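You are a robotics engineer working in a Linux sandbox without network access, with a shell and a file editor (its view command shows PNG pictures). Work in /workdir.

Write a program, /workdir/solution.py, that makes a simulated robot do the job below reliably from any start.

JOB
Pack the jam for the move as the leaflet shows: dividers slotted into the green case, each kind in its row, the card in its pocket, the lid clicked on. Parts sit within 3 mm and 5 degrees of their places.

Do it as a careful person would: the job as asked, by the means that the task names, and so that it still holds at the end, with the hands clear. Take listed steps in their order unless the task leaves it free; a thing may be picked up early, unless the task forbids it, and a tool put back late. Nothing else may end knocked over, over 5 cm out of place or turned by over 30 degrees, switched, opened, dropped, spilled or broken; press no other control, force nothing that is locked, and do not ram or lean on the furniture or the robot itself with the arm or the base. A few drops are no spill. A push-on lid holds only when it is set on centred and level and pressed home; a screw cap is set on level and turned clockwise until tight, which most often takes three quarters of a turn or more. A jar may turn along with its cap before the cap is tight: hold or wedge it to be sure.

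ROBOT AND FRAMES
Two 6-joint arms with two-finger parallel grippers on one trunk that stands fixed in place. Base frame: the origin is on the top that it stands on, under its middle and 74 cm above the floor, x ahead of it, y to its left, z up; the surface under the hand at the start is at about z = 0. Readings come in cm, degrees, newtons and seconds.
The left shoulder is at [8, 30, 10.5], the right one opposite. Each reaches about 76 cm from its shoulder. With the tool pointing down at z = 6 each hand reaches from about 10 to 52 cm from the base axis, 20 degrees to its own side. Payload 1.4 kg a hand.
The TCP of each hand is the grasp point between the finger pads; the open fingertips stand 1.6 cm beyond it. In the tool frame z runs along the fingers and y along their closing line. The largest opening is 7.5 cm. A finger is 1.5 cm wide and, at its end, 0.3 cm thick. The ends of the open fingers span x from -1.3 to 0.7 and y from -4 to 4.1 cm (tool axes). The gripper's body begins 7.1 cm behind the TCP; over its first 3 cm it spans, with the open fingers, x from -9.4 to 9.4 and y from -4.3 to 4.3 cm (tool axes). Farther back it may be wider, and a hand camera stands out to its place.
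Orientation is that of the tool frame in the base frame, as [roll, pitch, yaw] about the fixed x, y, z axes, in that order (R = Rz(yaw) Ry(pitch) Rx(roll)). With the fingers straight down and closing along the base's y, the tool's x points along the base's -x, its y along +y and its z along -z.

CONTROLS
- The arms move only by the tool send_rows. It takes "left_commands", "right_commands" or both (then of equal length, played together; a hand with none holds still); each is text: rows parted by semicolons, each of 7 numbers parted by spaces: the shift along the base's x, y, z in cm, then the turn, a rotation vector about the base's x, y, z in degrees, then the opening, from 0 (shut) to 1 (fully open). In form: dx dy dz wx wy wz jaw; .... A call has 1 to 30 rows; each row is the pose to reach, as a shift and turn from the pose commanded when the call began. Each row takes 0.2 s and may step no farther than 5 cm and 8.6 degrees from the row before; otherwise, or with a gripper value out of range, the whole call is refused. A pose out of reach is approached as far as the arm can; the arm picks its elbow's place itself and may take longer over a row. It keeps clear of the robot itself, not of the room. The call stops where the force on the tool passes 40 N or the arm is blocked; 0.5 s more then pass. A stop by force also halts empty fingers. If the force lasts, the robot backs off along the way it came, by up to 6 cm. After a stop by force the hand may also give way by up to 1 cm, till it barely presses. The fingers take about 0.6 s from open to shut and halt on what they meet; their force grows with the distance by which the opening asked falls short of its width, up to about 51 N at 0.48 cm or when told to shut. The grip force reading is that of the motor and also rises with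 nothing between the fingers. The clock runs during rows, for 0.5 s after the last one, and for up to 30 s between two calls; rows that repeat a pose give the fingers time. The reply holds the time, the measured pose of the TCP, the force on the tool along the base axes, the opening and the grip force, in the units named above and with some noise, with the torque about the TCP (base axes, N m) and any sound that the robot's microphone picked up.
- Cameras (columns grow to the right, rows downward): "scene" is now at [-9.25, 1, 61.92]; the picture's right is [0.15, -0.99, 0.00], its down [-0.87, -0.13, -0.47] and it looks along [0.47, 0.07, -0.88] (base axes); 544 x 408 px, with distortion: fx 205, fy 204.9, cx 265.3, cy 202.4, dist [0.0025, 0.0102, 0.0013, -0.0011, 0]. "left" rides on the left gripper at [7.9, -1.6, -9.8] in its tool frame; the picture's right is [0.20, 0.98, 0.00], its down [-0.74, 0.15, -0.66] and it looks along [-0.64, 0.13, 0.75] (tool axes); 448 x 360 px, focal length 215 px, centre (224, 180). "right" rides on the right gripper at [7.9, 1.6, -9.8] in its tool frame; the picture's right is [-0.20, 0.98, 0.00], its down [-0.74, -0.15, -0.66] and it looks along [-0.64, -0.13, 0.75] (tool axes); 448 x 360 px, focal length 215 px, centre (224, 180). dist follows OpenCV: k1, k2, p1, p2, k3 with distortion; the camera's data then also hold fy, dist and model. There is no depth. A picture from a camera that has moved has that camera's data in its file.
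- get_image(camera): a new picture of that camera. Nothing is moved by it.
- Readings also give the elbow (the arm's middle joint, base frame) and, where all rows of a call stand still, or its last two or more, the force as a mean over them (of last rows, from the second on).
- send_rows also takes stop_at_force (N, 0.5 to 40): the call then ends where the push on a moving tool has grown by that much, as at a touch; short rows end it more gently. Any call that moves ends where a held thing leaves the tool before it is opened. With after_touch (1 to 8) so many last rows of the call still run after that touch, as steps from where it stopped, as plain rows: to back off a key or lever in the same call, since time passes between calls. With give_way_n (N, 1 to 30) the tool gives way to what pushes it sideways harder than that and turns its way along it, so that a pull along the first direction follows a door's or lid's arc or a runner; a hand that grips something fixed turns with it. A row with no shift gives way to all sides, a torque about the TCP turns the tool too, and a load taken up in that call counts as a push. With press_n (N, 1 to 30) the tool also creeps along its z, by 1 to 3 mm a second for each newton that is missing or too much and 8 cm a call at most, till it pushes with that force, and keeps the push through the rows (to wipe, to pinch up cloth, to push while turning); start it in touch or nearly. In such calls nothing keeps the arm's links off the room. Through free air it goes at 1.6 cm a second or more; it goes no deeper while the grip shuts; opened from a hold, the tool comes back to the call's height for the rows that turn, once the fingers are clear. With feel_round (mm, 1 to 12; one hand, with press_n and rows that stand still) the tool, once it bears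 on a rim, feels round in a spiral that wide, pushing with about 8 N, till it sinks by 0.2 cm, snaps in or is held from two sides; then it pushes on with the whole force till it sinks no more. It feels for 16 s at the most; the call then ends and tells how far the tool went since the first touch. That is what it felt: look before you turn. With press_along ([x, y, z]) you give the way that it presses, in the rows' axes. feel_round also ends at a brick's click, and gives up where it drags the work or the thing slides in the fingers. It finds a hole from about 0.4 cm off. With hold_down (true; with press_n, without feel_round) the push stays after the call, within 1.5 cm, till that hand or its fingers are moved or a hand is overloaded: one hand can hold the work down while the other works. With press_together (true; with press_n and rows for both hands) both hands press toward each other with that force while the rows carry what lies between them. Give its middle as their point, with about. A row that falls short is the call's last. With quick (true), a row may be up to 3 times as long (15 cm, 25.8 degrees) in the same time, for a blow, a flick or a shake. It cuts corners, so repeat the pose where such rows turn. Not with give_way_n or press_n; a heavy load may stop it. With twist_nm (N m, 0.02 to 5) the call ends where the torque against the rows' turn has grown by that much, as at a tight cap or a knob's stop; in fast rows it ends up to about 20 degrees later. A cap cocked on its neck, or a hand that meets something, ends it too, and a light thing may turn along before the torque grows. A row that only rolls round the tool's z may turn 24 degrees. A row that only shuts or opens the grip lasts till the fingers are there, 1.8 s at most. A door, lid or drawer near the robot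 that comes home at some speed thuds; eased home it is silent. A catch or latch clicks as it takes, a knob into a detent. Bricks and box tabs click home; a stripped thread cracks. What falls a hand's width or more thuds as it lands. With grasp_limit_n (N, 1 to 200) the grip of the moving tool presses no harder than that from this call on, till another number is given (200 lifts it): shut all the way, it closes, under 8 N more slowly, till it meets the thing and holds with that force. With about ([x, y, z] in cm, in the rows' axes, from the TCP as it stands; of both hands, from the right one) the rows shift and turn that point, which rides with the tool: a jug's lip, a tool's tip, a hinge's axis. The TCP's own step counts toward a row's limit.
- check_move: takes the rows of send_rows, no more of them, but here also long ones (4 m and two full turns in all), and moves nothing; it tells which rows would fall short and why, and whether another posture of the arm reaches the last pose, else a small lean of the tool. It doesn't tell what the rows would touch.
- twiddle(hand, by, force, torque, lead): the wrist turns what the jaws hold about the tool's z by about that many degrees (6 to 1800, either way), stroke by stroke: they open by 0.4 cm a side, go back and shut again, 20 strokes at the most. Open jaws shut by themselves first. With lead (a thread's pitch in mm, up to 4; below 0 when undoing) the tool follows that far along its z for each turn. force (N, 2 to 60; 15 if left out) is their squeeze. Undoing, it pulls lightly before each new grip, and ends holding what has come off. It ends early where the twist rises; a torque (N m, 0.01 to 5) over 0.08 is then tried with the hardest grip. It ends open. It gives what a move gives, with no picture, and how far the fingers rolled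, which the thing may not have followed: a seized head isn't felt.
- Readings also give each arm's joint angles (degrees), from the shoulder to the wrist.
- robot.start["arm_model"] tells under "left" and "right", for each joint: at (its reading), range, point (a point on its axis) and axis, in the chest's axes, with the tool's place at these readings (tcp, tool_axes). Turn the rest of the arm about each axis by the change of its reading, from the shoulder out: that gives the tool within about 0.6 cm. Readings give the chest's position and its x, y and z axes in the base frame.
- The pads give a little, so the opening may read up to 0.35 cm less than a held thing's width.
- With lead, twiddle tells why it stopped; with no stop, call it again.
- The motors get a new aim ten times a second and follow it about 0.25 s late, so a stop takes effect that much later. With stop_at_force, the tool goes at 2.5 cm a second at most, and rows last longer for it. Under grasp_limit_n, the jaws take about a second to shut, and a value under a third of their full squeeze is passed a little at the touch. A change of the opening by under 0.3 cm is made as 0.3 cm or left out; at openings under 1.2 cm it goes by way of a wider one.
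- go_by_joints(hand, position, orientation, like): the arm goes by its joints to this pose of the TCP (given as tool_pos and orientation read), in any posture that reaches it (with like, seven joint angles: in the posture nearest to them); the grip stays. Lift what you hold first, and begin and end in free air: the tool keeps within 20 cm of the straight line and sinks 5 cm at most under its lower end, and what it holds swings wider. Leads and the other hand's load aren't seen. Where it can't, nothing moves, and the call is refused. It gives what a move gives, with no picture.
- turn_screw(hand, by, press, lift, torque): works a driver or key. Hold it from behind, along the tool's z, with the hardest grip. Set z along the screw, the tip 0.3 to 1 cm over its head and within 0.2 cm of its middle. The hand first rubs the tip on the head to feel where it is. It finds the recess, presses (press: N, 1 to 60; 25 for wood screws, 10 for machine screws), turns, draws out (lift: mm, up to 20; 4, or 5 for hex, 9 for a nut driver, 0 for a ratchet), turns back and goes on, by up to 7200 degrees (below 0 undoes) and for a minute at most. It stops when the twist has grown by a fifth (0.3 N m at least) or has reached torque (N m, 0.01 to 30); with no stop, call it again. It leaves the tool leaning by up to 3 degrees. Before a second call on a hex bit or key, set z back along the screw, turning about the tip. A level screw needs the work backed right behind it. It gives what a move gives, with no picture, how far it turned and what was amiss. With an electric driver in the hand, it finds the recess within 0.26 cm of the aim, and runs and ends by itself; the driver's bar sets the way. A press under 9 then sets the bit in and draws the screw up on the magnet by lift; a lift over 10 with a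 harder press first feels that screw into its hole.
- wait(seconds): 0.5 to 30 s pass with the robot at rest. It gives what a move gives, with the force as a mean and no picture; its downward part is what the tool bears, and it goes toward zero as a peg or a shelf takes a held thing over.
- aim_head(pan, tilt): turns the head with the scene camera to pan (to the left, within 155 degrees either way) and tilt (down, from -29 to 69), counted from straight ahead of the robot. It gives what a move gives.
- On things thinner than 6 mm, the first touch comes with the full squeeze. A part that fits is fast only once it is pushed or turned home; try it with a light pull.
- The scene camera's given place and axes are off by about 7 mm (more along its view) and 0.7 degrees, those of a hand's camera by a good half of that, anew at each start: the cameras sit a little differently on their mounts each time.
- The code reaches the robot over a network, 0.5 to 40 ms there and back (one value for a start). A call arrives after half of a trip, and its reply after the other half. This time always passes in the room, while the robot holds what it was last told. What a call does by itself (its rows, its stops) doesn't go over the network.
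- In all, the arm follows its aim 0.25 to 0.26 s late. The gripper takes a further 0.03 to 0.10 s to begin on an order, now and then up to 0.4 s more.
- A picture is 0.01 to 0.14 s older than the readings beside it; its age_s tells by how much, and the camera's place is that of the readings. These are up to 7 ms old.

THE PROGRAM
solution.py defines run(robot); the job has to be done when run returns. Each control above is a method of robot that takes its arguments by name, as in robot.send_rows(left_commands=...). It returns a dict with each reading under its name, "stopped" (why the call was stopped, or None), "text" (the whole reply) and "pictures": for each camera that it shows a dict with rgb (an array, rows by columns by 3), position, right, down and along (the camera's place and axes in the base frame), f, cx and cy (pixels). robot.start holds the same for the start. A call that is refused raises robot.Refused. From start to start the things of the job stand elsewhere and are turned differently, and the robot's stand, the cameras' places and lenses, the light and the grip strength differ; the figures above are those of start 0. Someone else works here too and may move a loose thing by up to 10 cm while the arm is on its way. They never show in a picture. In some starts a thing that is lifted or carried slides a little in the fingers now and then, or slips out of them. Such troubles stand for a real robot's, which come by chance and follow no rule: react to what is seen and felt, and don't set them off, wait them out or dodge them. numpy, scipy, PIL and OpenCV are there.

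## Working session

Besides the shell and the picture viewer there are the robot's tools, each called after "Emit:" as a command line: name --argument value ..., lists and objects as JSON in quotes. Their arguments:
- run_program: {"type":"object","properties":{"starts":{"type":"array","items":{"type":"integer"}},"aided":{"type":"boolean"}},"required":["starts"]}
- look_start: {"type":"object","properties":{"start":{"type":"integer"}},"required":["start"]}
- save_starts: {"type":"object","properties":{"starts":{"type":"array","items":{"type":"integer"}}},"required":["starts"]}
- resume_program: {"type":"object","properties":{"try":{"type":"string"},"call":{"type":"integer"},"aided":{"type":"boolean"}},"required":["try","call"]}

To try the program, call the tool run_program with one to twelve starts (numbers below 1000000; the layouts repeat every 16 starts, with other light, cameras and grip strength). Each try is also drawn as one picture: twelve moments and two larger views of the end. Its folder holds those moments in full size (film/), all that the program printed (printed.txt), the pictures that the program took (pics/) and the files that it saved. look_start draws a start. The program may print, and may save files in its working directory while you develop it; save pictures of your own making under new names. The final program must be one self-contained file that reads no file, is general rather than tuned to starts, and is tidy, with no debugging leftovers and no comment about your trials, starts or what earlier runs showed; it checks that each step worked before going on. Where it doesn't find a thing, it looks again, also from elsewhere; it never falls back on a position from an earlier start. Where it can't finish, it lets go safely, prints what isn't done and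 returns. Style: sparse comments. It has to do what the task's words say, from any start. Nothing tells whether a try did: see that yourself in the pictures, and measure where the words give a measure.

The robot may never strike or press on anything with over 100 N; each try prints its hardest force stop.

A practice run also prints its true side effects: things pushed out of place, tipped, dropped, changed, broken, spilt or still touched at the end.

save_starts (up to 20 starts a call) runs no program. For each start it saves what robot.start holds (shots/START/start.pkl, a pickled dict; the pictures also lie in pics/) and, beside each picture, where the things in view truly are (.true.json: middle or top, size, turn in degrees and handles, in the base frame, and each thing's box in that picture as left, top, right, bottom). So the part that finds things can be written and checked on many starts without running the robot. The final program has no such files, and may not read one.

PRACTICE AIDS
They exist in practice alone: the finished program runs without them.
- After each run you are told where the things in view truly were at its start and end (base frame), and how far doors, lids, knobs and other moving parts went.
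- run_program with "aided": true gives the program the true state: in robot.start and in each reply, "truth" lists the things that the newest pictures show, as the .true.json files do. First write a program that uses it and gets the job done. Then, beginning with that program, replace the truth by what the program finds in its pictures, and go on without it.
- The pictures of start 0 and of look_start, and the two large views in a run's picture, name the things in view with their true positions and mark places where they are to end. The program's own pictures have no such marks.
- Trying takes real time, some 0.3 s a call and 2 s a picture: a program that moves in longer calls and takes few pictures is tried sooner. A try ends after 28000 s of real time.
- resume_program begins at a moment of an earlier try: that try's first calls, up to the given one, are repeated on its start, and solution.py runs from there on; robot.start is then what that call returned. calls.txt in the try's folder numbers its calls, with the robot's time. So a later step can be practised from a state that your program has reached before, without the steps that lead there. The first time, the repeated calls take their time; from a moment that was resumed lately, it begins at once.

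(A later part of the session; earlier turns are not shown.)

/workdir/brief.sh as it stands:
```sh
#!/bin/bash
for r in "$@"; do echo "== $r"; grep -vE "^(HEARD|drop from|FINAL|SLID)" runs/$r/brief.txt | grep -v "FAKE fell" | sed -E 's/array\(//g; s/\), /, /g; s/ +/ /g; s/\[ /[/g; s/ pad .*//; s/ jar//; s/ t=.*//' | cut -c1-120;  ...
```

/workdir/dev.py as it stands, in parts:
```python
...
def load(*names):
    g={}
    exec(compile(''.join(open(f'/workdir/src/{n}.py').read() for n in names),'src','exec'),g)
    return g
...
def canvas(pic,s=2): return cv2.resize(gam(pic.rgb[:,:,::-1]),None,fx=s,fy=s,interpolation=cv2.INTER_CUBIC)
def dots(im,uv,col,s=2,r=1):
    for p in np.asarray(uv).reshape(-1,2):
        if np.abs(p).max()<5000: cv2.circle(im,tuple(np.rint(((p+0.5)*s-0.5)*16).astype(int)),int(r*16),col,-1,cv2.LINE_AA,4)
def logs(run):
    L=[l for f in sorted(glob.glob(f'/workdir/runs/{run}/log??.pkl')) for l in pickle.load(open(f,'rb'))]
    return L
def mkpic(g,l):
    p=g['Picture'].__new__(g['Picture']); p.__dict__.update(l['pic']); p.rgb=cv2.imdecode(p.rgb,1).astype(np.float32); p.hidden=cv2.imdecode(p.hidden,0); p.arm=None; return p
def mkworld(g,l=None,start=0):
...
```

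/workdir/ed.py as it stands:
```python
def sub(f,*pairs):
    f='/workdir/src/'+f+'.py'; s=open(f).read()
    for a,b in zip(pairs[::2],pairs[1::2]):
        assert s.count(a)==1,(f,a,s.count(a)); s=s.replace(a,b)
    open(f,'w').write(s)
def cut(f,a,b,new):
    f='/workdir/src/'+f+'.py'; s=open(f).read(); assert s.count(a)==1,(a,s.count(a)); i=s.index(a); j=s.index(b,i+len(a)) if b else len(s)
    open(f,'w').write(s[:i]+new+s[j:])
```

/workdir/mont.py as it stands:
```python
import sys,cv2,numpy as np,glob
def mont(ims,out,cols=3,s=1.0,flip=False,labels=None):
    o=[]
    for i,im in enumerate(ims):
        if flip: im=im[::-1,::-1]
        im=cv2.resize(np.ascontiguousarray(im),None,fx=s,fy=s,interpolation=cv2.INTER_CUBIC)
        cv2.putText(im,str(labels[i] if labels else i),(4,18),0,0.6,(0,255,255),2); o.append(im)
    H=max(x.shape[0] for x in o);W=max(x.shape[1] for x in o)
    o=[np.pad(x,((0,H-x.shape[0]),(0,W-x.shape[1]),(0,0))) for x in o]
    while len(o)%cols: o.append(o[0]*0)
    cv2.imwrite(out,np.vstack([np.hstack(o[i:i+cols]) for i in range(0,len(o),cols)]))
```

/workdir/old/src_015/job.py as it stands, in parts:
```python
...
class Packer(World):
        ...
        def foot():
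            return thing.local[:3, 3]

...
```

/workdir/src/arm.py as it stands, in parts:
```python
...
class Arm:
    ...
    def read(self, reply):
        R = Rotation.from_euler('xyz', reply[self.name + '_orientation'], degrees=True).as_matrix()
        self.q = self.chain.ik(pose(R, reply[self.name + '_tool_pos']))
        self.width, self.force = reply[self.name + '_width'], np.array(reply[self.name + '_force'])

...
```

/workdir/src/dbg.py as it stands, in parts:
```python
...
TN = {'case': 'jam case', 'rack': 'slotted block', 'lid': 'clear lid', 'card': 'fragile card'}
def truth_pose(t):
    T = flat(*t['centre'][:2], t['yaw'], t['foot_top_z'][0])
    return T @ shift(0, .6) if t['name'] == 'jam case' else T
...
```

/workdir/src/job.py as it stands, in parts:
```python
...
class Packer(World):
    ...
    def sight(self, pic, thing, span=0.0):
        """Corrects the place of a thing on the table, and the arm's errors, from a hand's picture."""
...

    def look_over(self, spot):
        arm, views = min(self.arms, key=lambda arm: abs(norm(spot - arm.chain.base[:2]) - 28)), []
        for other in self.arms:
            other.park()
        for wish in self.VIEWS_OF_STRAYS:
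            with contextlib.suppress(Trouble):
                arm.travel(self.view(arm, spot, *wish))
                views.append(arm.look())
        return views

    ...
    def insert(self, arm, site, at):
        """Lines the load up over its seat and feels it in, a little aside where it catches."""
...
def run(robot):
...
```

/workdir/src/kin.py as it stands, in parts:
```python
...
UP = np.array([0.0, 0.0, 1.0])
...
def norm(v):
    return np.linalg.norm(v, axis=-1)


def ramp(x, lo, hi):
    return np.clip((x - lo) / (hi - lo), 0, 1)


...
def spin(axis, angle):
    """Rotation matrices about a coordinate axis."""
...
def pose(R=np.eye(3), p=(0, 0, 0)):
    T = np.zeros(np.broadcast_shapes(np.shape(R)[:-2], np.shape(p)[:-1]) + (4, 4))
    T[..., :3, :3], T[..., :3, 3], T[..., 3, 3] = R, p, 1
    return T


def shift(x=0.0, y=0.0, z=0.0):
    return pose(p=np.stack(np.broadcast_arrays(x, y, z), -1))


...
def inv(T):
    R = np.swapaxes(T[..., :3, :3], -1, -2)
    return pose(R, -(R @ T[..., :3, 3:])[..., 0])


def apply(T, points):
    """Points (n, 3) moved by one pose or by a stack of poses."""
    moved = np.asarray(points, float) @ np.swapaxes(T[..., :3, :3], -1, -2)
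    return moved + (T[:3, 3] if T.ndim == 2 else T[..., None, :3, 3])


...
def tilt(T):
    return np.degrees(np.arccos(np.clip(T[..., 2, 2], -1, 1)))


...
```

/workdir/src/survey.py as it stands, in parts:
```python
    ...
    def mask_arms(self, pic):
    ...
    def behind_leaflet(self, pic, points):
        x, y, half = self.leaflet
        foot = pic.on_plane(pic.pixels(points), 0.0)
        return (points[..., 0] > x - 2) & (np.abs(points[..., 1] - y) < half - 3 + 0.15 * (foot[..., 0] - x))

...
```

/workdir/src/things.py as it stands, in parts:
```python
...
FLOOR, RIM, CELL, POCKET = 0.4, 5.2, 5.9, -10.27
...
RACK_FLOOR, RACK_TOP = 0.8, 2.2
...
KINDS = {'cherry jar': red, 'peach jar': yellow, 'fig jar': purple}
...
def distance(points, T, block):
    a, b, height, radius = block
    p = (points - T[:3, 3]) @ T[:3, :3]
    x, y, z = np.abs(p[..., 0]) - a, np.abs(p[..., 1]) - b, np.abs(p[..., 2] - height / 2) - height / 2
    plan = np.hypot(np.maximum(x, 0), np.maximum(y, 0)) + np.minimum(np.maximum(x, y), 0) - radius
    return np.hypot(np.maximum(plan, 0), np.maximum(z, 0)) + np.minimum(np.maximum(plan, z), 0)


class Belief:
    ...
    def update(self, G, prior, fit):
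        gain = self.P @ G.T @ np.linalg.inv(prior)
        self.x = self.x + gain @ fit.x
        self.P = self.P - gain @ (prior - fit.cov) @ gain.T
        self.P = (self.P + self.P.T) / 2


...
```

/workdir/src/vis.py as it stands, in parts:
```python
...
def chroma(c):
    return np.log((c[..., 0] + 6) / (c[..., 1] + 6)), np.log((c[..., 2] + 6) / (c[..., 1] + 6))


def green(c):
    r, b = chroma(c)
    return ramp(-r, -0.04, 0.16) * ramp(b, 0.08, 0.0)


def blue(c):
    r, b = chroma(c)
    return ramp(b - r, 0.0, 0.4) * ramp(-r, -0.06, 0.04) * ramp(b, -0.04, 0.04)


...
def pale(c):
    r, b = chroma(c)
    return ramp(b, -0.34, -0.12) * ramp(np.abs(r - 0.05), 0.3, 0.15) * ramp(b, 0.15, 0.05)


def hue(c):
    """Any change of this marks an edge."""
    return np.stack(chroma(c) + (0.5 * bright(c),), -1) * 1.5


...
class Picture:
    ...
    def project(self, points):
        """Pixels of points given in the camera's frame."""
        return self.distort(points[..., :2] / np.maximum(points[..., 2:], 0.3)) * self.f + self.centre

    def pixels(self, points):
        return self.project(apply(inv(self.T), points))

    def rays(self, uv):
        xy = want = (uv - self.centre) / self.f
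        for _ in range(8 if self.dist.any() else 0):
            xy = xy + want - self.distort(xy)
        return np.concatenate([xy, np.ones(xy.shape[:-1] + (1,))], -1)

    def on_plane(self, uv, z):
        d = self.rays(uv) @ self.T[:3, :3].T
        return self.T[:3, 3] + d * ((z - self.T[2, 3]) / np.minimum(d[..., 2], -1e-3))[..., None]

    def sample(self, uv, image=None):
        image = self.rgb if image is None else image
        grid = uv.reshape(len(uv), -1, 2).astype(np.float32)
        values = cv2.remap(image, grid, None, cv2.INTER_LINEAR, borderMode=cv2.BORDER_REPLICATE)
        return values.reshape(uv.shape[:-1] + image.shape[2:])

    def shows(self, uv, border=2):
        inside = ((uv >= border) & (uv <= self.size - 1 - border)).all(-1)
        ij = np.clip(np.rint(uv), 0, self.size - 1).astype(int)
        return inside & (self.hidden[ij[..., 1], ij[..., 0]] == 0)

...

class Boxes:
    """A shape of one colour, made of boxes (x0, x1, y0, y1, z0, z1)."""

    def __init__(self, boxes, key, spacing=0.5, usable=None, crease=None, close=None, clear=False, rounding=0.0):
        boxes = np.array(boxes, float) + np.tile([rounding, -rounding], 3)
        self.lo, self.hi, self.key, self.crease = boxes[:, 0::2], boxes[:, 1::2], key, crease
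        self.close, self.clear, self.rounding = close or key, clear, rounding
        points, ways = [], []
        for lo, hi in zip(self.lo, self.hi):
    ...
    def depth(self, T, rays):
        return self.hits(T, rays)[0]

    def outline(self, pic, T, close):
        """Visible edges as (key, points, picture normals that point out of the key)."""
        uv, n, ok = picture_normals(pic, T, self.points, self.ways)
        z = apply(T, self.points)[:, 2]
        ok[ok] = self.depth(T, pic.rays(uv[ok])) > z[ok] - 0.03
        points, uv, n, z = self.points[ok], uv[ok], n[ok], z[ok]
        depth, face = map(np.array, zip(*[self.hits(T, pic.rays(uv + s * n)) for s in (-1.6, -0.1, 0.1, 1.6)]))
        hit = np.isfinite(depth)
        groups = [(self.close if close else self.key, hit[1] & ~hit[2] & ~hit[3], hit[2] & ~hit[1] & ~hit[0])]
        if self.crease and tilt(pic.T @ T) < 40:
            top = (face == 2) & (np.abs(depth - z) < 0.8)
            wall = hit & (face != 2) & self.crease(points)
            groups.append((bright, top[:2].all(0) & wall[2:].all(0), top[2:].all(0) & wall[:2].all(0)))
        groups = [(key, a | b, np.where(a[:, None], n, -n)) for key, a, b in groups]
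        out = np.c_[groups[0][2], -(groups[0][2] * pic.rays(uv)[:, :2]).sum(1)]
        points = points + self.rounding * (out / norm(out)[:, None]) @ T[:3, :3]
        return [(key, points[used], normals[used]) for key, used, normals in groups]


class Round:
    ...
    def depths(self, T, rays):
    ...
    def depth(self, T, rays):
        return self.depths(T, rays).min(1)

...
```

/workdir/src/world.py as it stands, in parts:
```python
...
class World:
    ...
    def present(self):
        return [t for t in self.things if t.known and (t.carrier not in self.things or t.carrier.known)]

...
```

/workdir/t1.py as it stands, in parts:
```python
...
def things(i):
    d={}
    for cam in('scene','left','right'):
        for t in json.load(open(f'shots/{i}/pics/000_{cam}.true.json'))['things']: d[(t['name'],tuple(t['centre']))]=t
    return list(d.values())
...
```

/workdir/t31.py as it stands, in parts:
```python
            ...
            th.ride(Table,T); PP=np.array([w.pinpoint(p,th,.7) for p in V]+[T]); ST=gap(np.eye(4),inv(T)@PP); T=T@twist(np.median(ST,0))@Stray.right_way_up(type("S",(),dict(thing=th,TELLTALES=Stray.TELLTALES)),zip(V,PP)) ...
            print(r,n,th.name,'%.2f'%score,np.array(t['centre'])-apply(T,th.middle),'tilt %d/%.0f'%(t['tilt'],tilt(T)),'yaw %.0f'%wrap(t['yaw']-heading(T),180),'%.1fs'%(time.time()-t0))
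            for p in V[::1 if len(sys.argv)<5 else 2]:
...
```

```bash
cd /workdir && cat > eps.py <<'E'
# locate episodes from the logs, cached
from dev import *
import re,os,time
def episodes(r):
    f=f'v/eps_{r}.pkl'
    if os.path.exists(f): return pickle.load(open(f,'rb'))
    L=logs(r); txt=open(f'runs/{r}/debug.txt').read(); out=[]
    for m in re.finditer(r' STRAY (\d+) ([a-z ]+) (-?\d\.\d\d) \[([^\]]*)\](?:.*spot \[([^\]]*)\])?',txt):
        n=int(m[1]); P=[l for l in L if l['n']<=n]; V=[]
        for l in P[::-1]:
            if l['tag']=='scene' or len(V)==5 or V and V[0]['n']-l['n']>4: break
            V.insert(0,l)
        if len(V)<3: continue
        S=[l for l in P if l['tag']=='scene'][-3:]
        out.append(dict(run=r,n=n,name=m[2],V=V,S=S,spot=np.array(m[5].split(),float) if m[5] else None))
    pickle.dump(out,open(f,'wb')); return out
def setup(g,e):
    w=mkworld(g,e['V'][-1]); th=next((t for t in w.things if t.name==e['name'] and not t.known),None)
    return w,th,[mkpic(g,l) for l in e['V']],[mkpic(g,l) for l in e['S']]
E
python - <<'E'
from eps import *
g=load('kin','vis','things','arm','world','survey','strays','job','dbg'); globals().update(g)
ims=[];lab=[]
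for r,n in (('024_start4',226),('024_start4',671),('024_start4',950),('024_start3',511)):
    e=[e for e in episodes(r) if e['n']==n][0]; w,th,V,S=setup(g,e)
    for p in V[::2]:
        u,v=p.pixels(np.r_[e['spot'],3]).astype(int); u=np.clip(u,110,338); v=np.clip(v,90,190); c=np.s_[v-90:v+90,u-110:u+110]
        table=np.median(hue(p.rgb[:200]).reshape(-1,3),0)
        f=ramp(norm(hue(p.rgb) - table), 0.2, 0.45) * (1 - green(p.rgb)) * (1 - blue(p.rgb))
        ims+=[cv2.resize(canvas(p,1)[c],None,fx=1.4,fy=1.4), cv2.resize((np.dstack([f,f*0,KINDS[th.name](p.rgb)])*255).astype(np.uint8)[c],None,fx=1.4,fy=1.4)]; lab+=[f'{r[9:]} {n}','']
mont(ims,'v/a.png',6,1,labels=lab)
E
```

```text
(no output)
```

View /workdir/v/a.png

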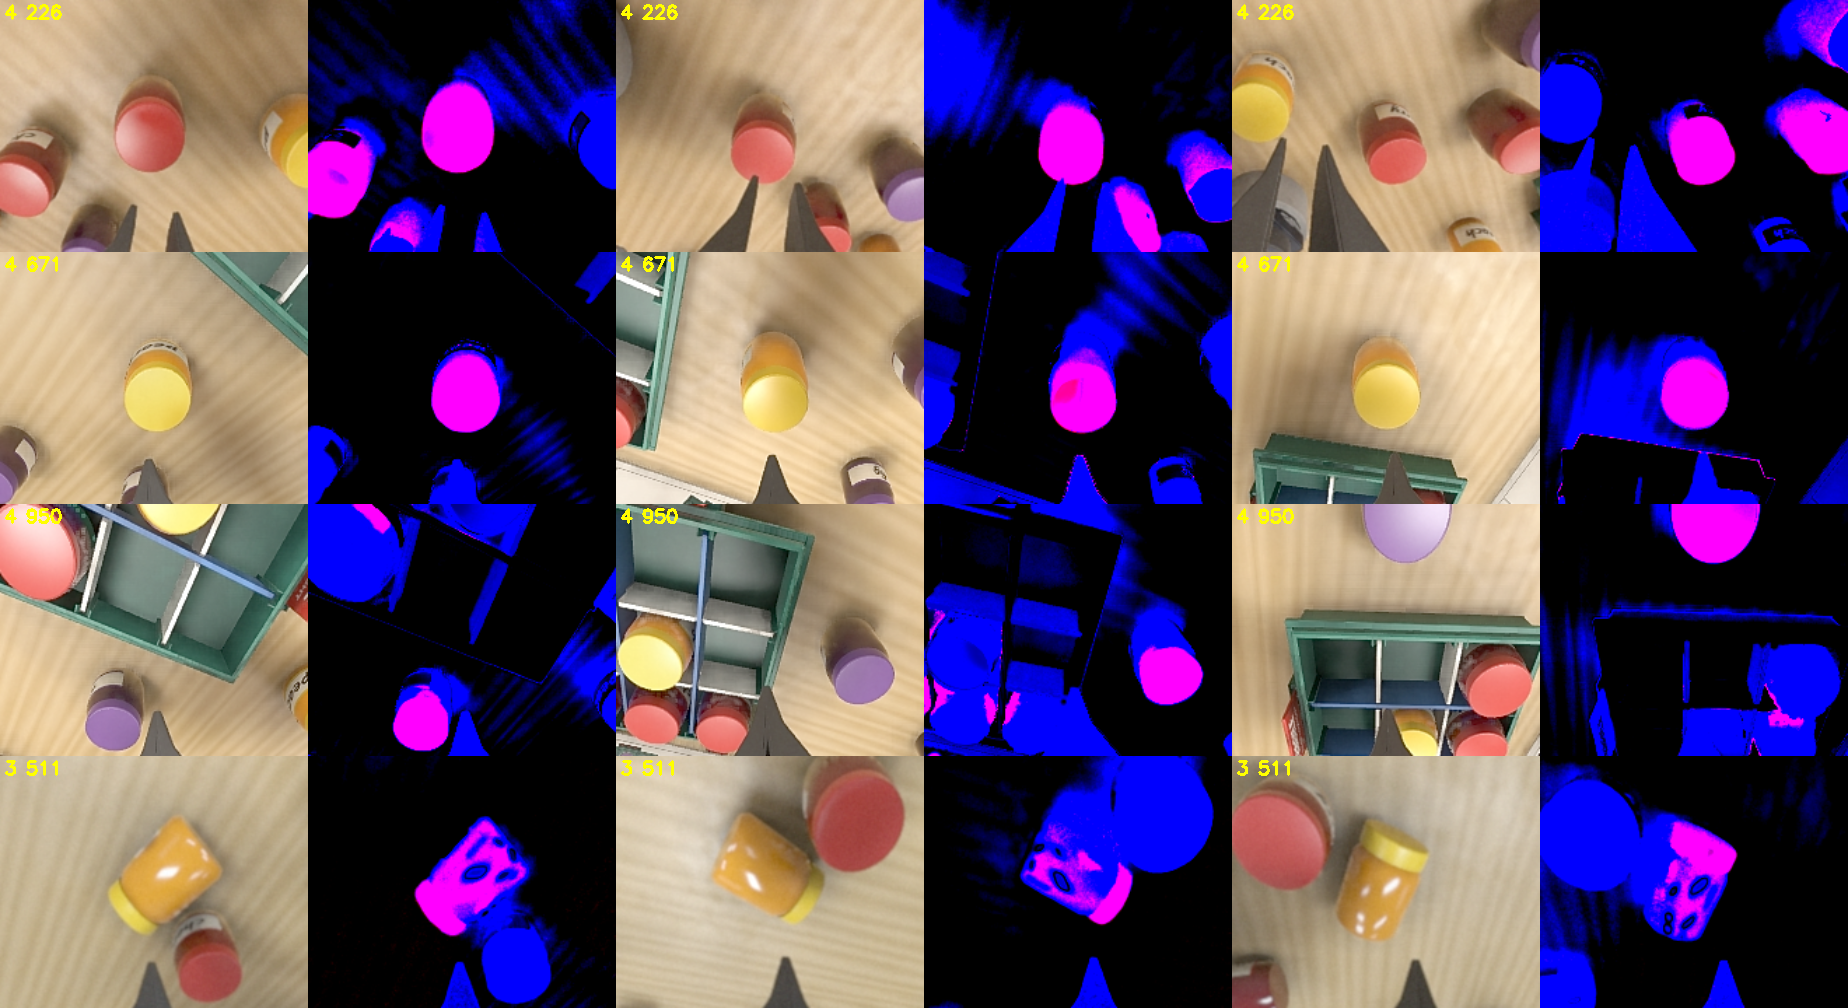

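```bash
cd /workdir
cat > t35.py <<'E'
# colour samples by part, relative to the table
from dev import *
g=load('kin','vis','things','arm','world','survey','strays','job'); globals().update(g)
rng=np.random.default_rng(0); out={}
for r in sys.argv[2:]:
    L=[l for l in logs(r) if l['n']>40]
    for l in [L[i] for i in rng.choice(len(L),min(len(L),45),replace=False)]:
        w=mkworld(g,l); p=mkpic(g,l)
        if not w.case.known or tilt(p.T)<110 or any(t.carrier is Table or not t.known for t in w.things) or w.veiled: continue
        uv=np.stack(np.meshgrid(*[np.arange(0,n,2) for n in p.size]),-1); rays=p.rays(uv).reshape(-1,3); foot=p.on_plane(uv,0.)
        D=[np.full(uv.shape[:2],999.)]; N=['wood']
        for t in w.present():
            if l['tag']!='scene' and norm(t.xy-p.T[:2,3])>40: continue
            for s in t.shapes:
                T=inv(p.T)@t.T
                if t in w.jars:
                    d=s.depths(T,rays); D+=[d[:,0].reshape(uv.shape[:2]),d[:,1].reshape(uv.shape[:2])]; N+=[t.name[:-4]+' body',t.name[:-4]+' cap']
                else: D.append(s.depth(T,rays).reshape(uv.shape[:2])); N.append('veil' if s.clear else 'handle' if t is w.lid else t.name)
        lab=np.argmin(D,0); ok=p.shows(uv,4)&~w.behind_leaflet(p,foot-[2,0,0])&(np.abs(foot[...,0]-28)<25)&(np.abs(foot[...,1])<65)
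        for a in w.arms: ok&=norm(foot[...,:2]-a.chain.base[:2])>13
        ok&=norm(foot[...,:2])>14
        c=np.log(p.sample(uv)+6); m=ok&(lab==0)
        if m.sum()<800: continue
        wood=np.median(c[m],0)
        for i,n in enumerate(N):
            m=cv2.erode(((lab==i)&ok).astype(np.uint8),np.ones((3,3) if l['tag']=='scene' or 'divider' in n else (5,5)))>0
            if m.sum()>3:
                s=c[m]-wood; out.setdefault((n,l['tag']=='scene',r),[]).append(s[rng.choice(len(s),min(len(s),150),replace=False)])
pickle.dump({k:np.vstack(v) for k,v in out.items()},open(sys.argv[1],'wb'))
E
(python t35.py v/col1.pkl 019_start{7,8,10,11,12,13,14,15} &  python t35.py v/col2.pkl 024_start{0,1,3,4,5,9} 023_start{2,6} 018_start6; wait) 2>&1 | tail; python - <<'E'
import pickle,numpy as np
np.set_printoptions(precision=2,suppress=True,linewidth=170)
d={**pickle.load(open('v/col1.pkl','rb')),**pickle.load(open('v/col2.pkl','rb'))}
F=np.array([[1,-1,0],[0,-1,1],[1/3,1/3,1/3]]).T
for n in sorted({k[0] for k in d}):
    for sc in (False,):
        S=[v@F for k,v in d.items() if k[:2]==(n,sc)]; s=np.vstack(S)
        print('%-14s'%n,len(s),'r',np.percentile(s[:,0],[5,25,50,75,95]),'b',np.percentile(s[:,1],[5,25,50,75,95]),'l',np.percentile(s[:,2],[5,25,50,75,95]))
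E
```

```text
blue divider   69813 r [-0.79 -0.63 -0.51 -0.38 -0.17] b [0.4  0.6  0.67 0.73 0.8 ] l [-2.09 -1.46 -1.13 -0.84 -0.23]
card           21716 r [-0.09  0.07  0.41  0.76  1.12] b [-0.25 -0.01  0.15  0.24  0.4 ] l [-1.69 -1.19 -0.76 -0.31  0.1 ]
case           47545 r [-1.05 -0.85 -0.64 -0.51 -0.35] b [-0.01  0.1   0.15  0.2   0.26] l [-2.07 -1.53 -1.13 -0.68 -0.24]
cherry body    37423 r [-0.1   0.16  0.44  0.65  0.99] b [-0.14 -0.01  0.15  0.26  0.78] l [-2.12 -1.53 -1.19 -0.94  0.01]
cherry cap     42206 r [0.29 0.61 0.81 0.95 1.08] b [0.04 0.19 0.23 0.27 0.31] l [-1.34 -0.94 -0.51 -0.28  0.07]
fig body       29170 r [-0.12 -0.03  0.12  0.19  0.3 ] b [-0.11  0.04  0.16  0.27  0.58] l [-2.03 -1.29 -1.08 -0.63  0.08]
fig cap        20032 r [-0.04  0.11  0.18  0.22  0.27] b [0.47 0.71 0.81 0.88 0.94] l [-1.14 -0.81 -0.59 -0.22  0.1 ]
handle         1118 r [-0.87 -0.68 -0.65 -0.62 -0.53] b [-0.01  0.01  0.07  0.16  0.21] l [-1.07 -0.96 -0.9  -0.65 -0.43]
peach body     32647 r [-0.09  0.12  0.29  0.33  0.38] b [-1.18 -0.86 -0.52 -0.07  0.2 ] l [-1.52 -1.   -0.73 -0.51  0.01]
peach cap      39081 r [-0.09 -0.01  0.02  0.06  0.29] b [-1.16 -0.94 -0.74 -0.49 -0.08] l [-0.88 -0.51 -0.14  0.05  0.28]
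rack           31671 r [0.   0.03 0.05 0.09 0.21] b [-0.4  -0.12 -0.04  0.01  0.07] l [-1.4  -0.71 -0.08  0.05  0.18]
veil           9453 r [-0.16 -0.13 -0.12 -0.08 -0.04] b [0.04 0.09 0.16 0.2  0.25] l [-0.17 -0.04  0.05  0.15  0.32]
white divider  69039 r [-0.28 -0.2  -0.17 -0.12 -0.01] b [0.08 0.2  0.25 0.28 0.33] l [-1.44 -0.75 -0.43 -0.15  0.4 ]
wood           57150 r [-0.04 -0.01  0.    0.02  0.04] b [-0.07 -0.03  0.    0.03  0.1 ] l [-0.47 -0.08  0.01  0.08  0.2 ]
```

```bash
cd /workdir && cp -r src old/src_024 && cat > src/strays.py <<'E'


# ---------------------------------------------------------------- things that lie in any pose

# Colours as logarithms of red / green, blue / green and brightness, less those of the table: mean and spread.
TINTS = {'wood': (0, 0, -0.05, 0.035, 0.06, 0.35), 'shade': (0.06, -0.1, -0.8, 0.06, 0.14, 0.5),
         'white': (-0.16, 0.23, -0.4, 0.07, 0.07, 0.6), 'veil': (-0.12, 0.15, 0.05, 0.04, 0.07, 0.2),
         'green': (-0.66, 0.14, -1.1, 0.22, 0.09, 0.6), 'blue': (-0.5, 0.65, -1.1, 0.19, 0.13, 0.55),
         'card': (0.6, 0.17, -0.7, 0.32, 0.15, 0.55),
         'cherry jam': (0.5, 0.13, -1.15, 0.28, 0.15, 0.4), 'cherry cap': (0.77, 0.23, -0.5, 0.24, 0.08, 0.4),
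         'peach jam': (0.28, -0.7, -0.6, 0.08, 0.33, 0.4), 'peach cap': (0.02, -0.72, -0.2, 0.07, 0.28, 0.38),
         'fig jam': (0.14, 0.18, -1.1, 0.1, 0.16, 0.42), 'fig cap': (0.16, 0.78, -0.5, 0.09, 0.15, 0.4)}
PAINTS = {'case': [{'green': 1}], 'rack': [], 'white divider': [{'white': 1}], 'blue divider': [{'blue': 1}],
          'card': [{'card': 0.8, 'white': 0.2}], 'lid': [{'green': 1}, {'veil': 0.7, 'white': 0.3}],
          **{name: [{name[:-3] + 'jam': 0.8, 'white': 0.2}, {name[:-3] + 'cap': 1, 'white': 0.01}] for name in KINDS}}


def patch(xs, zs):
    return np.array([(x, 0, z) for x in xs for z in zs])


def climb(score, T, keeps, spreads, free, lever):
    """Improves poses by random steps in the `free` base axes, and keeps ever fewer of them."""
    random, T = np.random.default_rng(0), T[:, None]
    for keep, spread in zip(keeps, spreads):
        scores = score(T.reshape(-1, 4, 4)).reshape(T.shape[:2])
        best = np.argsort(-scores.max(1))[:int(keep)]
        found = T[best, scores[best].argmax(1)]
        steps = random.normal(size=(max(12, 200 // len(best)), 6)) * spread * free
        steps *= random.random(steps.shape) < 0.6
        steps[0] = 0
        turns = Rotation.from_rotvec(steps[:, 3:] / lever).as_matrix()
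        T = pose(turns @ found[:, None, :3, :3], found[:, None, :3, 3] + steps[:, :3])
    return found


class Stray:
    """Finds the pose of a lost thing that explains most of its colours in pictures from several sides."""
    SPACINGS, STEP, SPAN, HEIGHT = (1.5, 0.8, 0.4), 0.5, 20, 14

    # What tells top from bottom: slots, print, cap. A colour, its points, and the turns that look alike.
    TELLTALES = {'white divider': (lambda c: -pale(c), patch((-2.95, 2.95), np.linspace(2.6, 4.1, 6)), 180),
                 'blue divider': (lambda c: -blue(c), patch((-2.95, 2.95), np.linspace(0.3, 1.8, 6)), 180),
                 'card': (ink, patch(np.linspace(-2.2, 2.2, 15), np.linspace(5.2, 5.9, 4)), 90)}

    def __init__(self, world, thing, spot, pictures):
        self.world, self.thing, self.spot = world, thing, spot
        self.centred, self.lever = pose(p=-thing.middle), max(thing.bulk[0][0], 3.5)
        self.surfaces = []
        for spacing in self.SPACINGS:
            parts = [part for shape in thing.shapes for part in shape.surface(spacing)]
            points, normals = map(np.vstack, zip(*parts))
            self.surfaces.append((points - thing.middle, normals,
                                  np.concatenate([[i] * len(part[0]) for i, part in enumerate(parts)])))
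        self.views = [view for view in map(self.evidence, pictures) if view]
        axes = [np.arange(c - self.SPAN, c + self.SPAN, self.STEP) for c in spot]
        self.grid = np.stack(np.meshgrid(*axes, np.arange(-1.5, self.HEIGHT, self.STEP), indexing='ij'), -1)
        self.room = world.room(self.grid, [world.case]).astype(np.float32)

    def evidence(self, pic):
        """How much more each pixel looks like each part than like what is known there, and the depth of that."""
        world, uv = self.world, np.stack(np.meshgrid(*map(np.arange, pic.size)), -1)
        rays, foot = pic.rays(uv[::2, ::2]).reshape(-1, 3), pic.on_plane(uv, 0.0)
        clutter = (world.behind_leaflet(pic, foot - [1.5, 0, 0]) | (np.abs(foot[..., :2] - (30, 0)) > (45, 75)).any(-1)
                   | (np.abs(np.abs(foot[..., :2]) - np.abs(world.arms[0].chain.base[:2])) < (5, 12)).all(-1))
        front, covers = np.full(uv.shape[:2], 1e3, np.float32), {}
        for thing in world.present():
            for shape in thing.shapes if norm(thing.xy - self.spot) < 45 else []:
                depth = np.minimum(shape.depth(inv(pic.T) @ thing.T, rays), 1e3).astype(np.float32)
                depth = cv2.resize(depth.reshape(uv[::2, ::2].shape[:2]), pic.size, interpolation=cv2.INTER_NEAREST)
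                covers[thing.name] = np.minimum(covers.get(thing.name, 1e3), cv2.erode(depth, np.ones((7, 7))))
                front = front if shape.clear else np.minimum(front, depth)
        shown = pic.shows(uv) & (norm(foot[..., :2] - self.spot) < 35)
        bare = shown & ~clutter & (np.min([front, *covers.values()], 0) == 1e3)
        if bare.sum() < 300:
            return None
        colour = np.dstack(chroma(pic.rgb) + (np.log(pic.rgb + 6).mean(-1),))
        colour -= np.median(colour[bare], 0)
        like = {name: np.exp(-0.5 * norm((colour - tint[:3]) / tint[3:]) ** 2) / np.prod(tint[3:])
                for name, tint in TINTS.items()}

        def parts(name):
            return np.array([sum(like[tint] * share for tint, share in paint.items()) for paint in PAINTS[name]])

        own = parts(self.thing.name)
        known = like['wood'] + 0.1 * like['shade'] + clutter * (3 * like['white'] + like['veil'] + 0.4 * own.sum(0))
        known += sum((depth < 1e3) * parts(name).sum(0) for name, depth in covers.items())
        gain = ((own - known) / (own.sum(0) + known + 1) * shown).astype(np.float32)
        scale = pic.f[0] / norm(np.r_[self.spot, 3] - pic.T[:3, 3])
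        maps = [np.vstack([np.dstack([cv2.GaussianBlur(g, (0, 0), 0.25 * spacing * scale) * shown, front])
                           for g in gain]) for spacing in self.SPACINGS]
        return pic, maps

    def gains(self, view, P, part, level):
        """The evidence at points in a view's camera frame, and whether it tells anything."""
        pic, maps = view
        uv = np.clip(pic.project(P), 0, pic.size - 1) + np.multiply.outer(part, (0, pic.size[1]))
        gain, front = np.moveaxis(pic.sample(uv, maps[level]), -1, 0)
        return gain, (P[..., 2] < front + 0.6) & (P[..., 2] > 4) & (gain != 0)

    def explained(self, T, level):
        """Pixels that the thing explains with its middle at poses T, and pixels that it covers."""
        (points, normals, part), total = self.surfaces[level], np.zeros((2, len(T)))
        for view in self.views:
            C = inv(view[0].T) @ T
            P = apply(C, points)
            gain, seen = self.gains(view, P, part, level)
            facing = np.maximum(inv(C)[:, :3, 3] @ normals.T - (points * normals).sum(1), 0)
            area = seen * facing * view[0].f[0] ** 2 / np.maximum(P[..., 2], 4) ** 3
            total += (gain * area).sum(1), area.sum(1)
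        return total

    def score(self, T, level):
        """As explained, but less where the thing would float or be inside another."""
        cells = np.rint((apply(T, self.surfaces[0][0]) - self.grid[0, 0, 0]) / self.STEP).astype(int)
        room = self.room[tuple(np.moveaxis(np.clip(cells, 0, np.array(self.room.shape) - 1), -1, 0))]
        odd = 3 * np.maximum(-room - 0.2, 0).mean(1) + 0.15 * np.maximum(room.min(1) - 0.7, 0)
        gain, area = self.explained(T, level)
        return gain - odd * area

    def guesses(self, count=15000):
        """Poses that put some point of the thing where the views agree on its colour."""
        random, (points, normals, part) = np.random.default_rng(0), self.surfaces[1]
        votes, grid = 0, self.grid.reshape(len(self.grid), -1, 3)
        for view in self.views:
            gain, seen = self.gains(view, apply(inv(view[0].T), grid), part.max() * (self.thing.name != 'lid'), 2)
            votes = votes + np.maximum(gain, -0.3) * seen * (1 if view[0].arm else 0.3)
        weights = np.maximum(votes.ravel() * (self.room.ravel() > -0.4), 0) ** 3 + 1e-9
        marks = points[part == part.max() * (self.thing.name != 'lid')]
        R = Rotation.from_quat(random.normal(size=(count, 4))).as_matrix()
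        level = spin(2, random.uniform(0, 360, count)) @ spin(0, random.choice(self.rests(), count))
        R = np.where((tilt(R) < (50 if self.thing is self.world.lid else 180))[:, None, None], R, level)
        R[::2] = level[::2]
        return (pose(R, grid.reshape(-1, 3)[random.choice(len(weights), count, p=weights / weights.sum())])
                @ pose(p=-marks[random.integers(len(marks), size=count)]))

    def rests(self):
        """The turns about its x by which the thing can rest."""
        return [0] if self.thing is self.world.lid else [0, 90, 180] if self.thing in self.world.jars else [0, 90, -90]

    def improve(self, T, level, keep, free=1):
        spreads = np.geomspace(0.7, 0.2, 10) * self.SPACINGS[level]
        return climb(lambda T: self.score(T, level), T, np.geomspace(*keep, 10), spreads, free, self.lever)

    def search(self, seats):
        """The best pose, one at rest or in a seat if that does nearly as well; its carrier and its merit."""
        T, seated = self.guesses(), np.reshape([carrier.T @ local for carrier, local in seats], (-1, 4, 4))
        seated = seated @ inv(self.centred)
        for level, keep in enumerate([(400, 60), (60, 12), (10, 2)]):
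            T = self.improve(np.vstack([T, seated]), level, keep)
        options = [(T[0], Table, 1.0)]
        for turn in self.rests() if self.thing not in self.world.plates else (90, -90):
            R = spin(2, np.arange(0, 360, 5)) @ spin(0, turn)
            height = -apply(pose(R[0]), self.thing.skin - self.thing.middle)[:, 2].min()
            height += FLOOR * (distance(T[0, :3, 3], self.world.case.T, self.world.case.bulk[0]) < -0.5)
            rest = pose(R, np.r_[T[0, :2, 3], height])
            for level in (1, 2):
                rest = self.improve(rest, level, (6, 1), (1, 1, 0, 0, 0, 1))
            options.append((rest[0], None if turn == 0 else Table, 1.1))
        if seats:
            best = self.score(seated, 2).argmax()
            options.append((seated[best], seats[best][0], 1.25))
        T = np.array([option[0] for option in options])
        best = (self.score(T, 2) * [option[2] for option in options]).argmax()
        self.options = options
        gain, area = self.explained(T[best:best + 1], 2)[:, 0]
        return T[best] @ self.centred, options[best][1], gain / (area + 1000)

    def right_way_up(self, views):
        """The turn of a plate about its middle that agrees with views (picture, pose)."""
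        key, points, step = self.TELLTALES[self.thing.name]
        turns = pose(spin(1, np.arange(0, 360, step)), self.thing.middle) @ self.centred
        points = (points + patch(np.linspace(-0.45, 0.45, 7), [0])[:, None]).reshape(-1, 3)
        evidence = np.zeros(len(turns))
        for pic, T in views:
            uv = pic.pixels(apply(T @ turns, points)).reshape(len(turns), 7, -1, 2)
            seen = pic.shows(uv).all((0, 1))
            evidence += (key(pic.sample(uv)) * seen).sum(2).max(1)
        return turns[evidence.argmax()]
E
python - <<'E'
from ed import *
sub('vis',"""    def outline(self, pic, T, close):
        \"\"\"Visible edges""","""    def surface(self, spacing):
        \"\"\"For each part, points on it and their outward normals, as long as the area that they stand for.\"\"\"
        points, normals, lo, size = [], [], self.lo[0] - self.rounding, self.hi[0] - self.lo[0] + 2 * self.rounding
        for axis, side in itertools.product(range(3), (0, 1)):
            cuts = [[side] if i == axis else middles(size[i], spacing) for i in range(3)]
            face = lo + size * np.array(list(itertools.product(*cuts)))
            points.append(face)
            normals.append(np.tile(np.eye(3)[axis] * (2 * side - 1) * size.prod() / size[axis] / len(face), (len(face), 1)))
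        return [(np.vstack(points), np.vstack(normals))]

    def outline(self, pic, T, close):
        \"\"\"Visible edges""",
"""    def outline(self, pic, T, close):
        eye, ring""","""    def surface(self, spacing):
        parts = []
        for radius, z0, z1, end in zip(self.radius, self.z0, self.z1, (-1, 1)):
            ring = spin(2, 360 * middles(2 * np.pi * radius, spacing))[:, :, 0]
            wall = (ring * radius + UP * (z0 + (z1 - z0) * middles(z1 - z0, spacing))[:, None, None]).reshape(-1, 3)
            count = int(np.pi * (radius / spacing) ** 2)
            disc = spin(2, 137.5 * np.arange(count))[:, :, 0] * radius * np.sqrt(middles(count, 1))[:, None]
            normals = [wall * [1, 1, 0] * 2 * np.pi * (z1 - z0) / len(wall), 0 * disc + UP * end * np.pi * radius ** 2 / count]
            parts.append((np.vstack([wall, disc + UP * (z1 if end > 0 else z0)]), np.vstack(normals)))
        return parts

    def outline(self, pic, T, close):
        eye, ring""",
"class Boxes:","""def middles(length, spacing):
    \"\"\"The middles of equal pieces of a length, as fractions of it.\"\"\"
    count = max(round(length / spacing), 1)
    return (np.arange(count) + 0.5) / count


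class Boxes:""")
sub('job',"    def look_over(self, spot):","""    def seats(self, thing):
        \"\"\"The free slots and cells that a thing can fall into, as (carrier, pose on it).\"\"\"
        seats = [(self.case, site.local) for things, sites in self.steps() for site in sites
                 if things[0].bulk == thing.bulk and thing is not self.lid]
        if thing in self.plates and self.rack.known:
            seats += [(self.rack, shift(x, y, RACK_FLOOR)) for y in range(-6, 7, 3) for x in np.arange(-3, 3.1, 0.3)]
        return [(carrier, local) for carrier, local in seats if carrier.known and not any(
            other.carrier is carrier and norm((other.local - local)[int(carrier is self.rack):2, 3]) < 1
            for other in self.things)]

    def look_over(self, spot):""")
E
cat > t36.py <<'E'
# offline locate on cached episodes: run[:n,n] ... ; env SHOW=1 draws
from eps import *
g=load('kin','vis','things','arm','world','survey','strays','job'); globals().update(g); D=load('kin','vis','things','arm','world','survey','strays','job','dbg')
ims=[];lab=[]
for a in sys.argv[1:]:
    r,*k=a.split(':')
    for e in episodes(r):
        if k and str(e['n']) not in k[0].split(','): continue
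        w,th,V,S=setup(g,e)
        if th is None or not w.case.known: continue
        tr=[t for l in e['S']+e['V'] for t in l['truth'] or []]; c=D['tr_of'](w.case,tr)
        M=w.case.T@inv(D['truth_pose'](c)); name=D['TN'].get(th.name,th.name.replace(' jar',' jam jar'))
        cand=[t for t in tr if t['name']==name and min([norm(apply(M,t['centre'])-apply(o.T,o.middle)) for o in w.present() if o.name==th.name]+[9])>2.0]
        spot=e['spot'] if e['spot'] is not None else th.xy
        t=min(cand,key=lambda t:norm(apply(M,t['centre'])[:2]-spot)) if cand else None
        t0=time.time()
        for p,l in zip(V,e['V']):
            arm=p.arm=w.arms[l['tag']=='right']; q=l['state']['arms'][l['tag']=='right']; arm.q,arm.slack=q[0],q[3]
            if norm(w.case.xy-spot)<25: p.T=arm.T@arm.mount; w.sight(p,w.case)
            w.mask_arms(p)
        s=Stray(w,th,spot,V+S); T,carrier,merit=s.search(w.seats(th)); mid=apply(T,th.middle)
        O=np.array([o[0] for o in s.options]); sc=s.score(O,2)
        err=apply(M,t['centre'])-mid if t else np.full(3,99.)
        far=norm(apply(M,t['centre'])[:2]-spot) if t else 99
        dt=(t['tilt']-tilt(T)) if t else 0
        if th in w.plates and t: dt=min(abs(dt),abs(180-t['tilt']-tilt(T)),*[abs(dt+k) for k in (90,-90) if th.name=='card'])
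        bad=norm(err)>1 or abs(dt)>10
        print('BAD' if bad else '   ',r[1:3]+'_'+r[9:],e['n'],th.name[:6],'m%.2f'%merit,carrier and carrier.name,'d%.0f'%far,err.round(1),'tilt %d/%.0f'%(t['tilt'] if t else -1,tilt(T)),(sc[1:]/sc[0]).round(2),'%.0f'%sc[0],'%.0fs'%(time.time()-t0),flush=True)
        if os.environ.get('SHOW'):
            for p,maps in [v for v in s.views if v[0].arm][::2]:
                u,v=p.pixels(apply(M,t['centre']) if t and far<20 else mid).astype(int); u=np.clip(u,125,323); v=np.clip(v,95,190); c=np.s_[v-95:v+95,u-125:u+125]
                im=canvas(p,1)
                for sh in th.shapes:
                    for _,P,N in sh.outline(p,inv(p.T)@T,False): dots(im,p.pixels(apply(T,P[::2])),(255,0,255),1,.7)
                G=maps[2][...,0].reshape(-1,360,448); ev=np.dstack([G[0].clip(0,1),-G.max(0).clip(-1,0)*.3,G[-1].clip(0,1)])
                ims+=[im[c],(ev*255).astype(np.uint8)[c]]; lab+=[f'{r[9:]} {e["n"]}','']
if ims: mont(ims[:42],'v/a.png',6,1.2,labels=lab)
E
SHOW=1 python t36.py 024_start4:226,671,950,301 024_start3:511 023_start2:89 023_start6:95
```

```text
    24_4 226 cherry m0.43 None d0 [0.3 0.6 0. ] tilt 0/0 [ 0.93 -0.16 -0.61  0.  ] 6644 9s
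    24_4 301 cherry m0.41 table d2 [ 0. -0.  0.] tilt 90/90 [ 0.36  0.98 -0.21 -0.03] 9016 10s
    24_4 671 peach  m0.60 None d0 [0.1 0.1 0. ] tilt 0/0 [ 0.99 -0.14 -0.48 -0.18] 10716 10s
    24_4 950 fig ja m0.55 None d7 [-0.   0.1  0. ] tilt 0/0 [ 0.95  0.07 -0.42 -0.56] 8437 10s
    24_3 511 peach  m0.73 table d1 [-0.4 -0.   0. ] tilt 90/90 [0.1  0.99 0.21 0.  ] 18744 10s
    23_2 89 white  m0.33 table d7 [-0.  0. -1.] tilt 0/6 [ 0.25  0.25 -0.14] 4816 11s
    23_6 95 white  m0.49 case d0 [0.1 0.1 0. ] tilt 0/0 [-1.9  -1.9   0.81] 7962 10s
```

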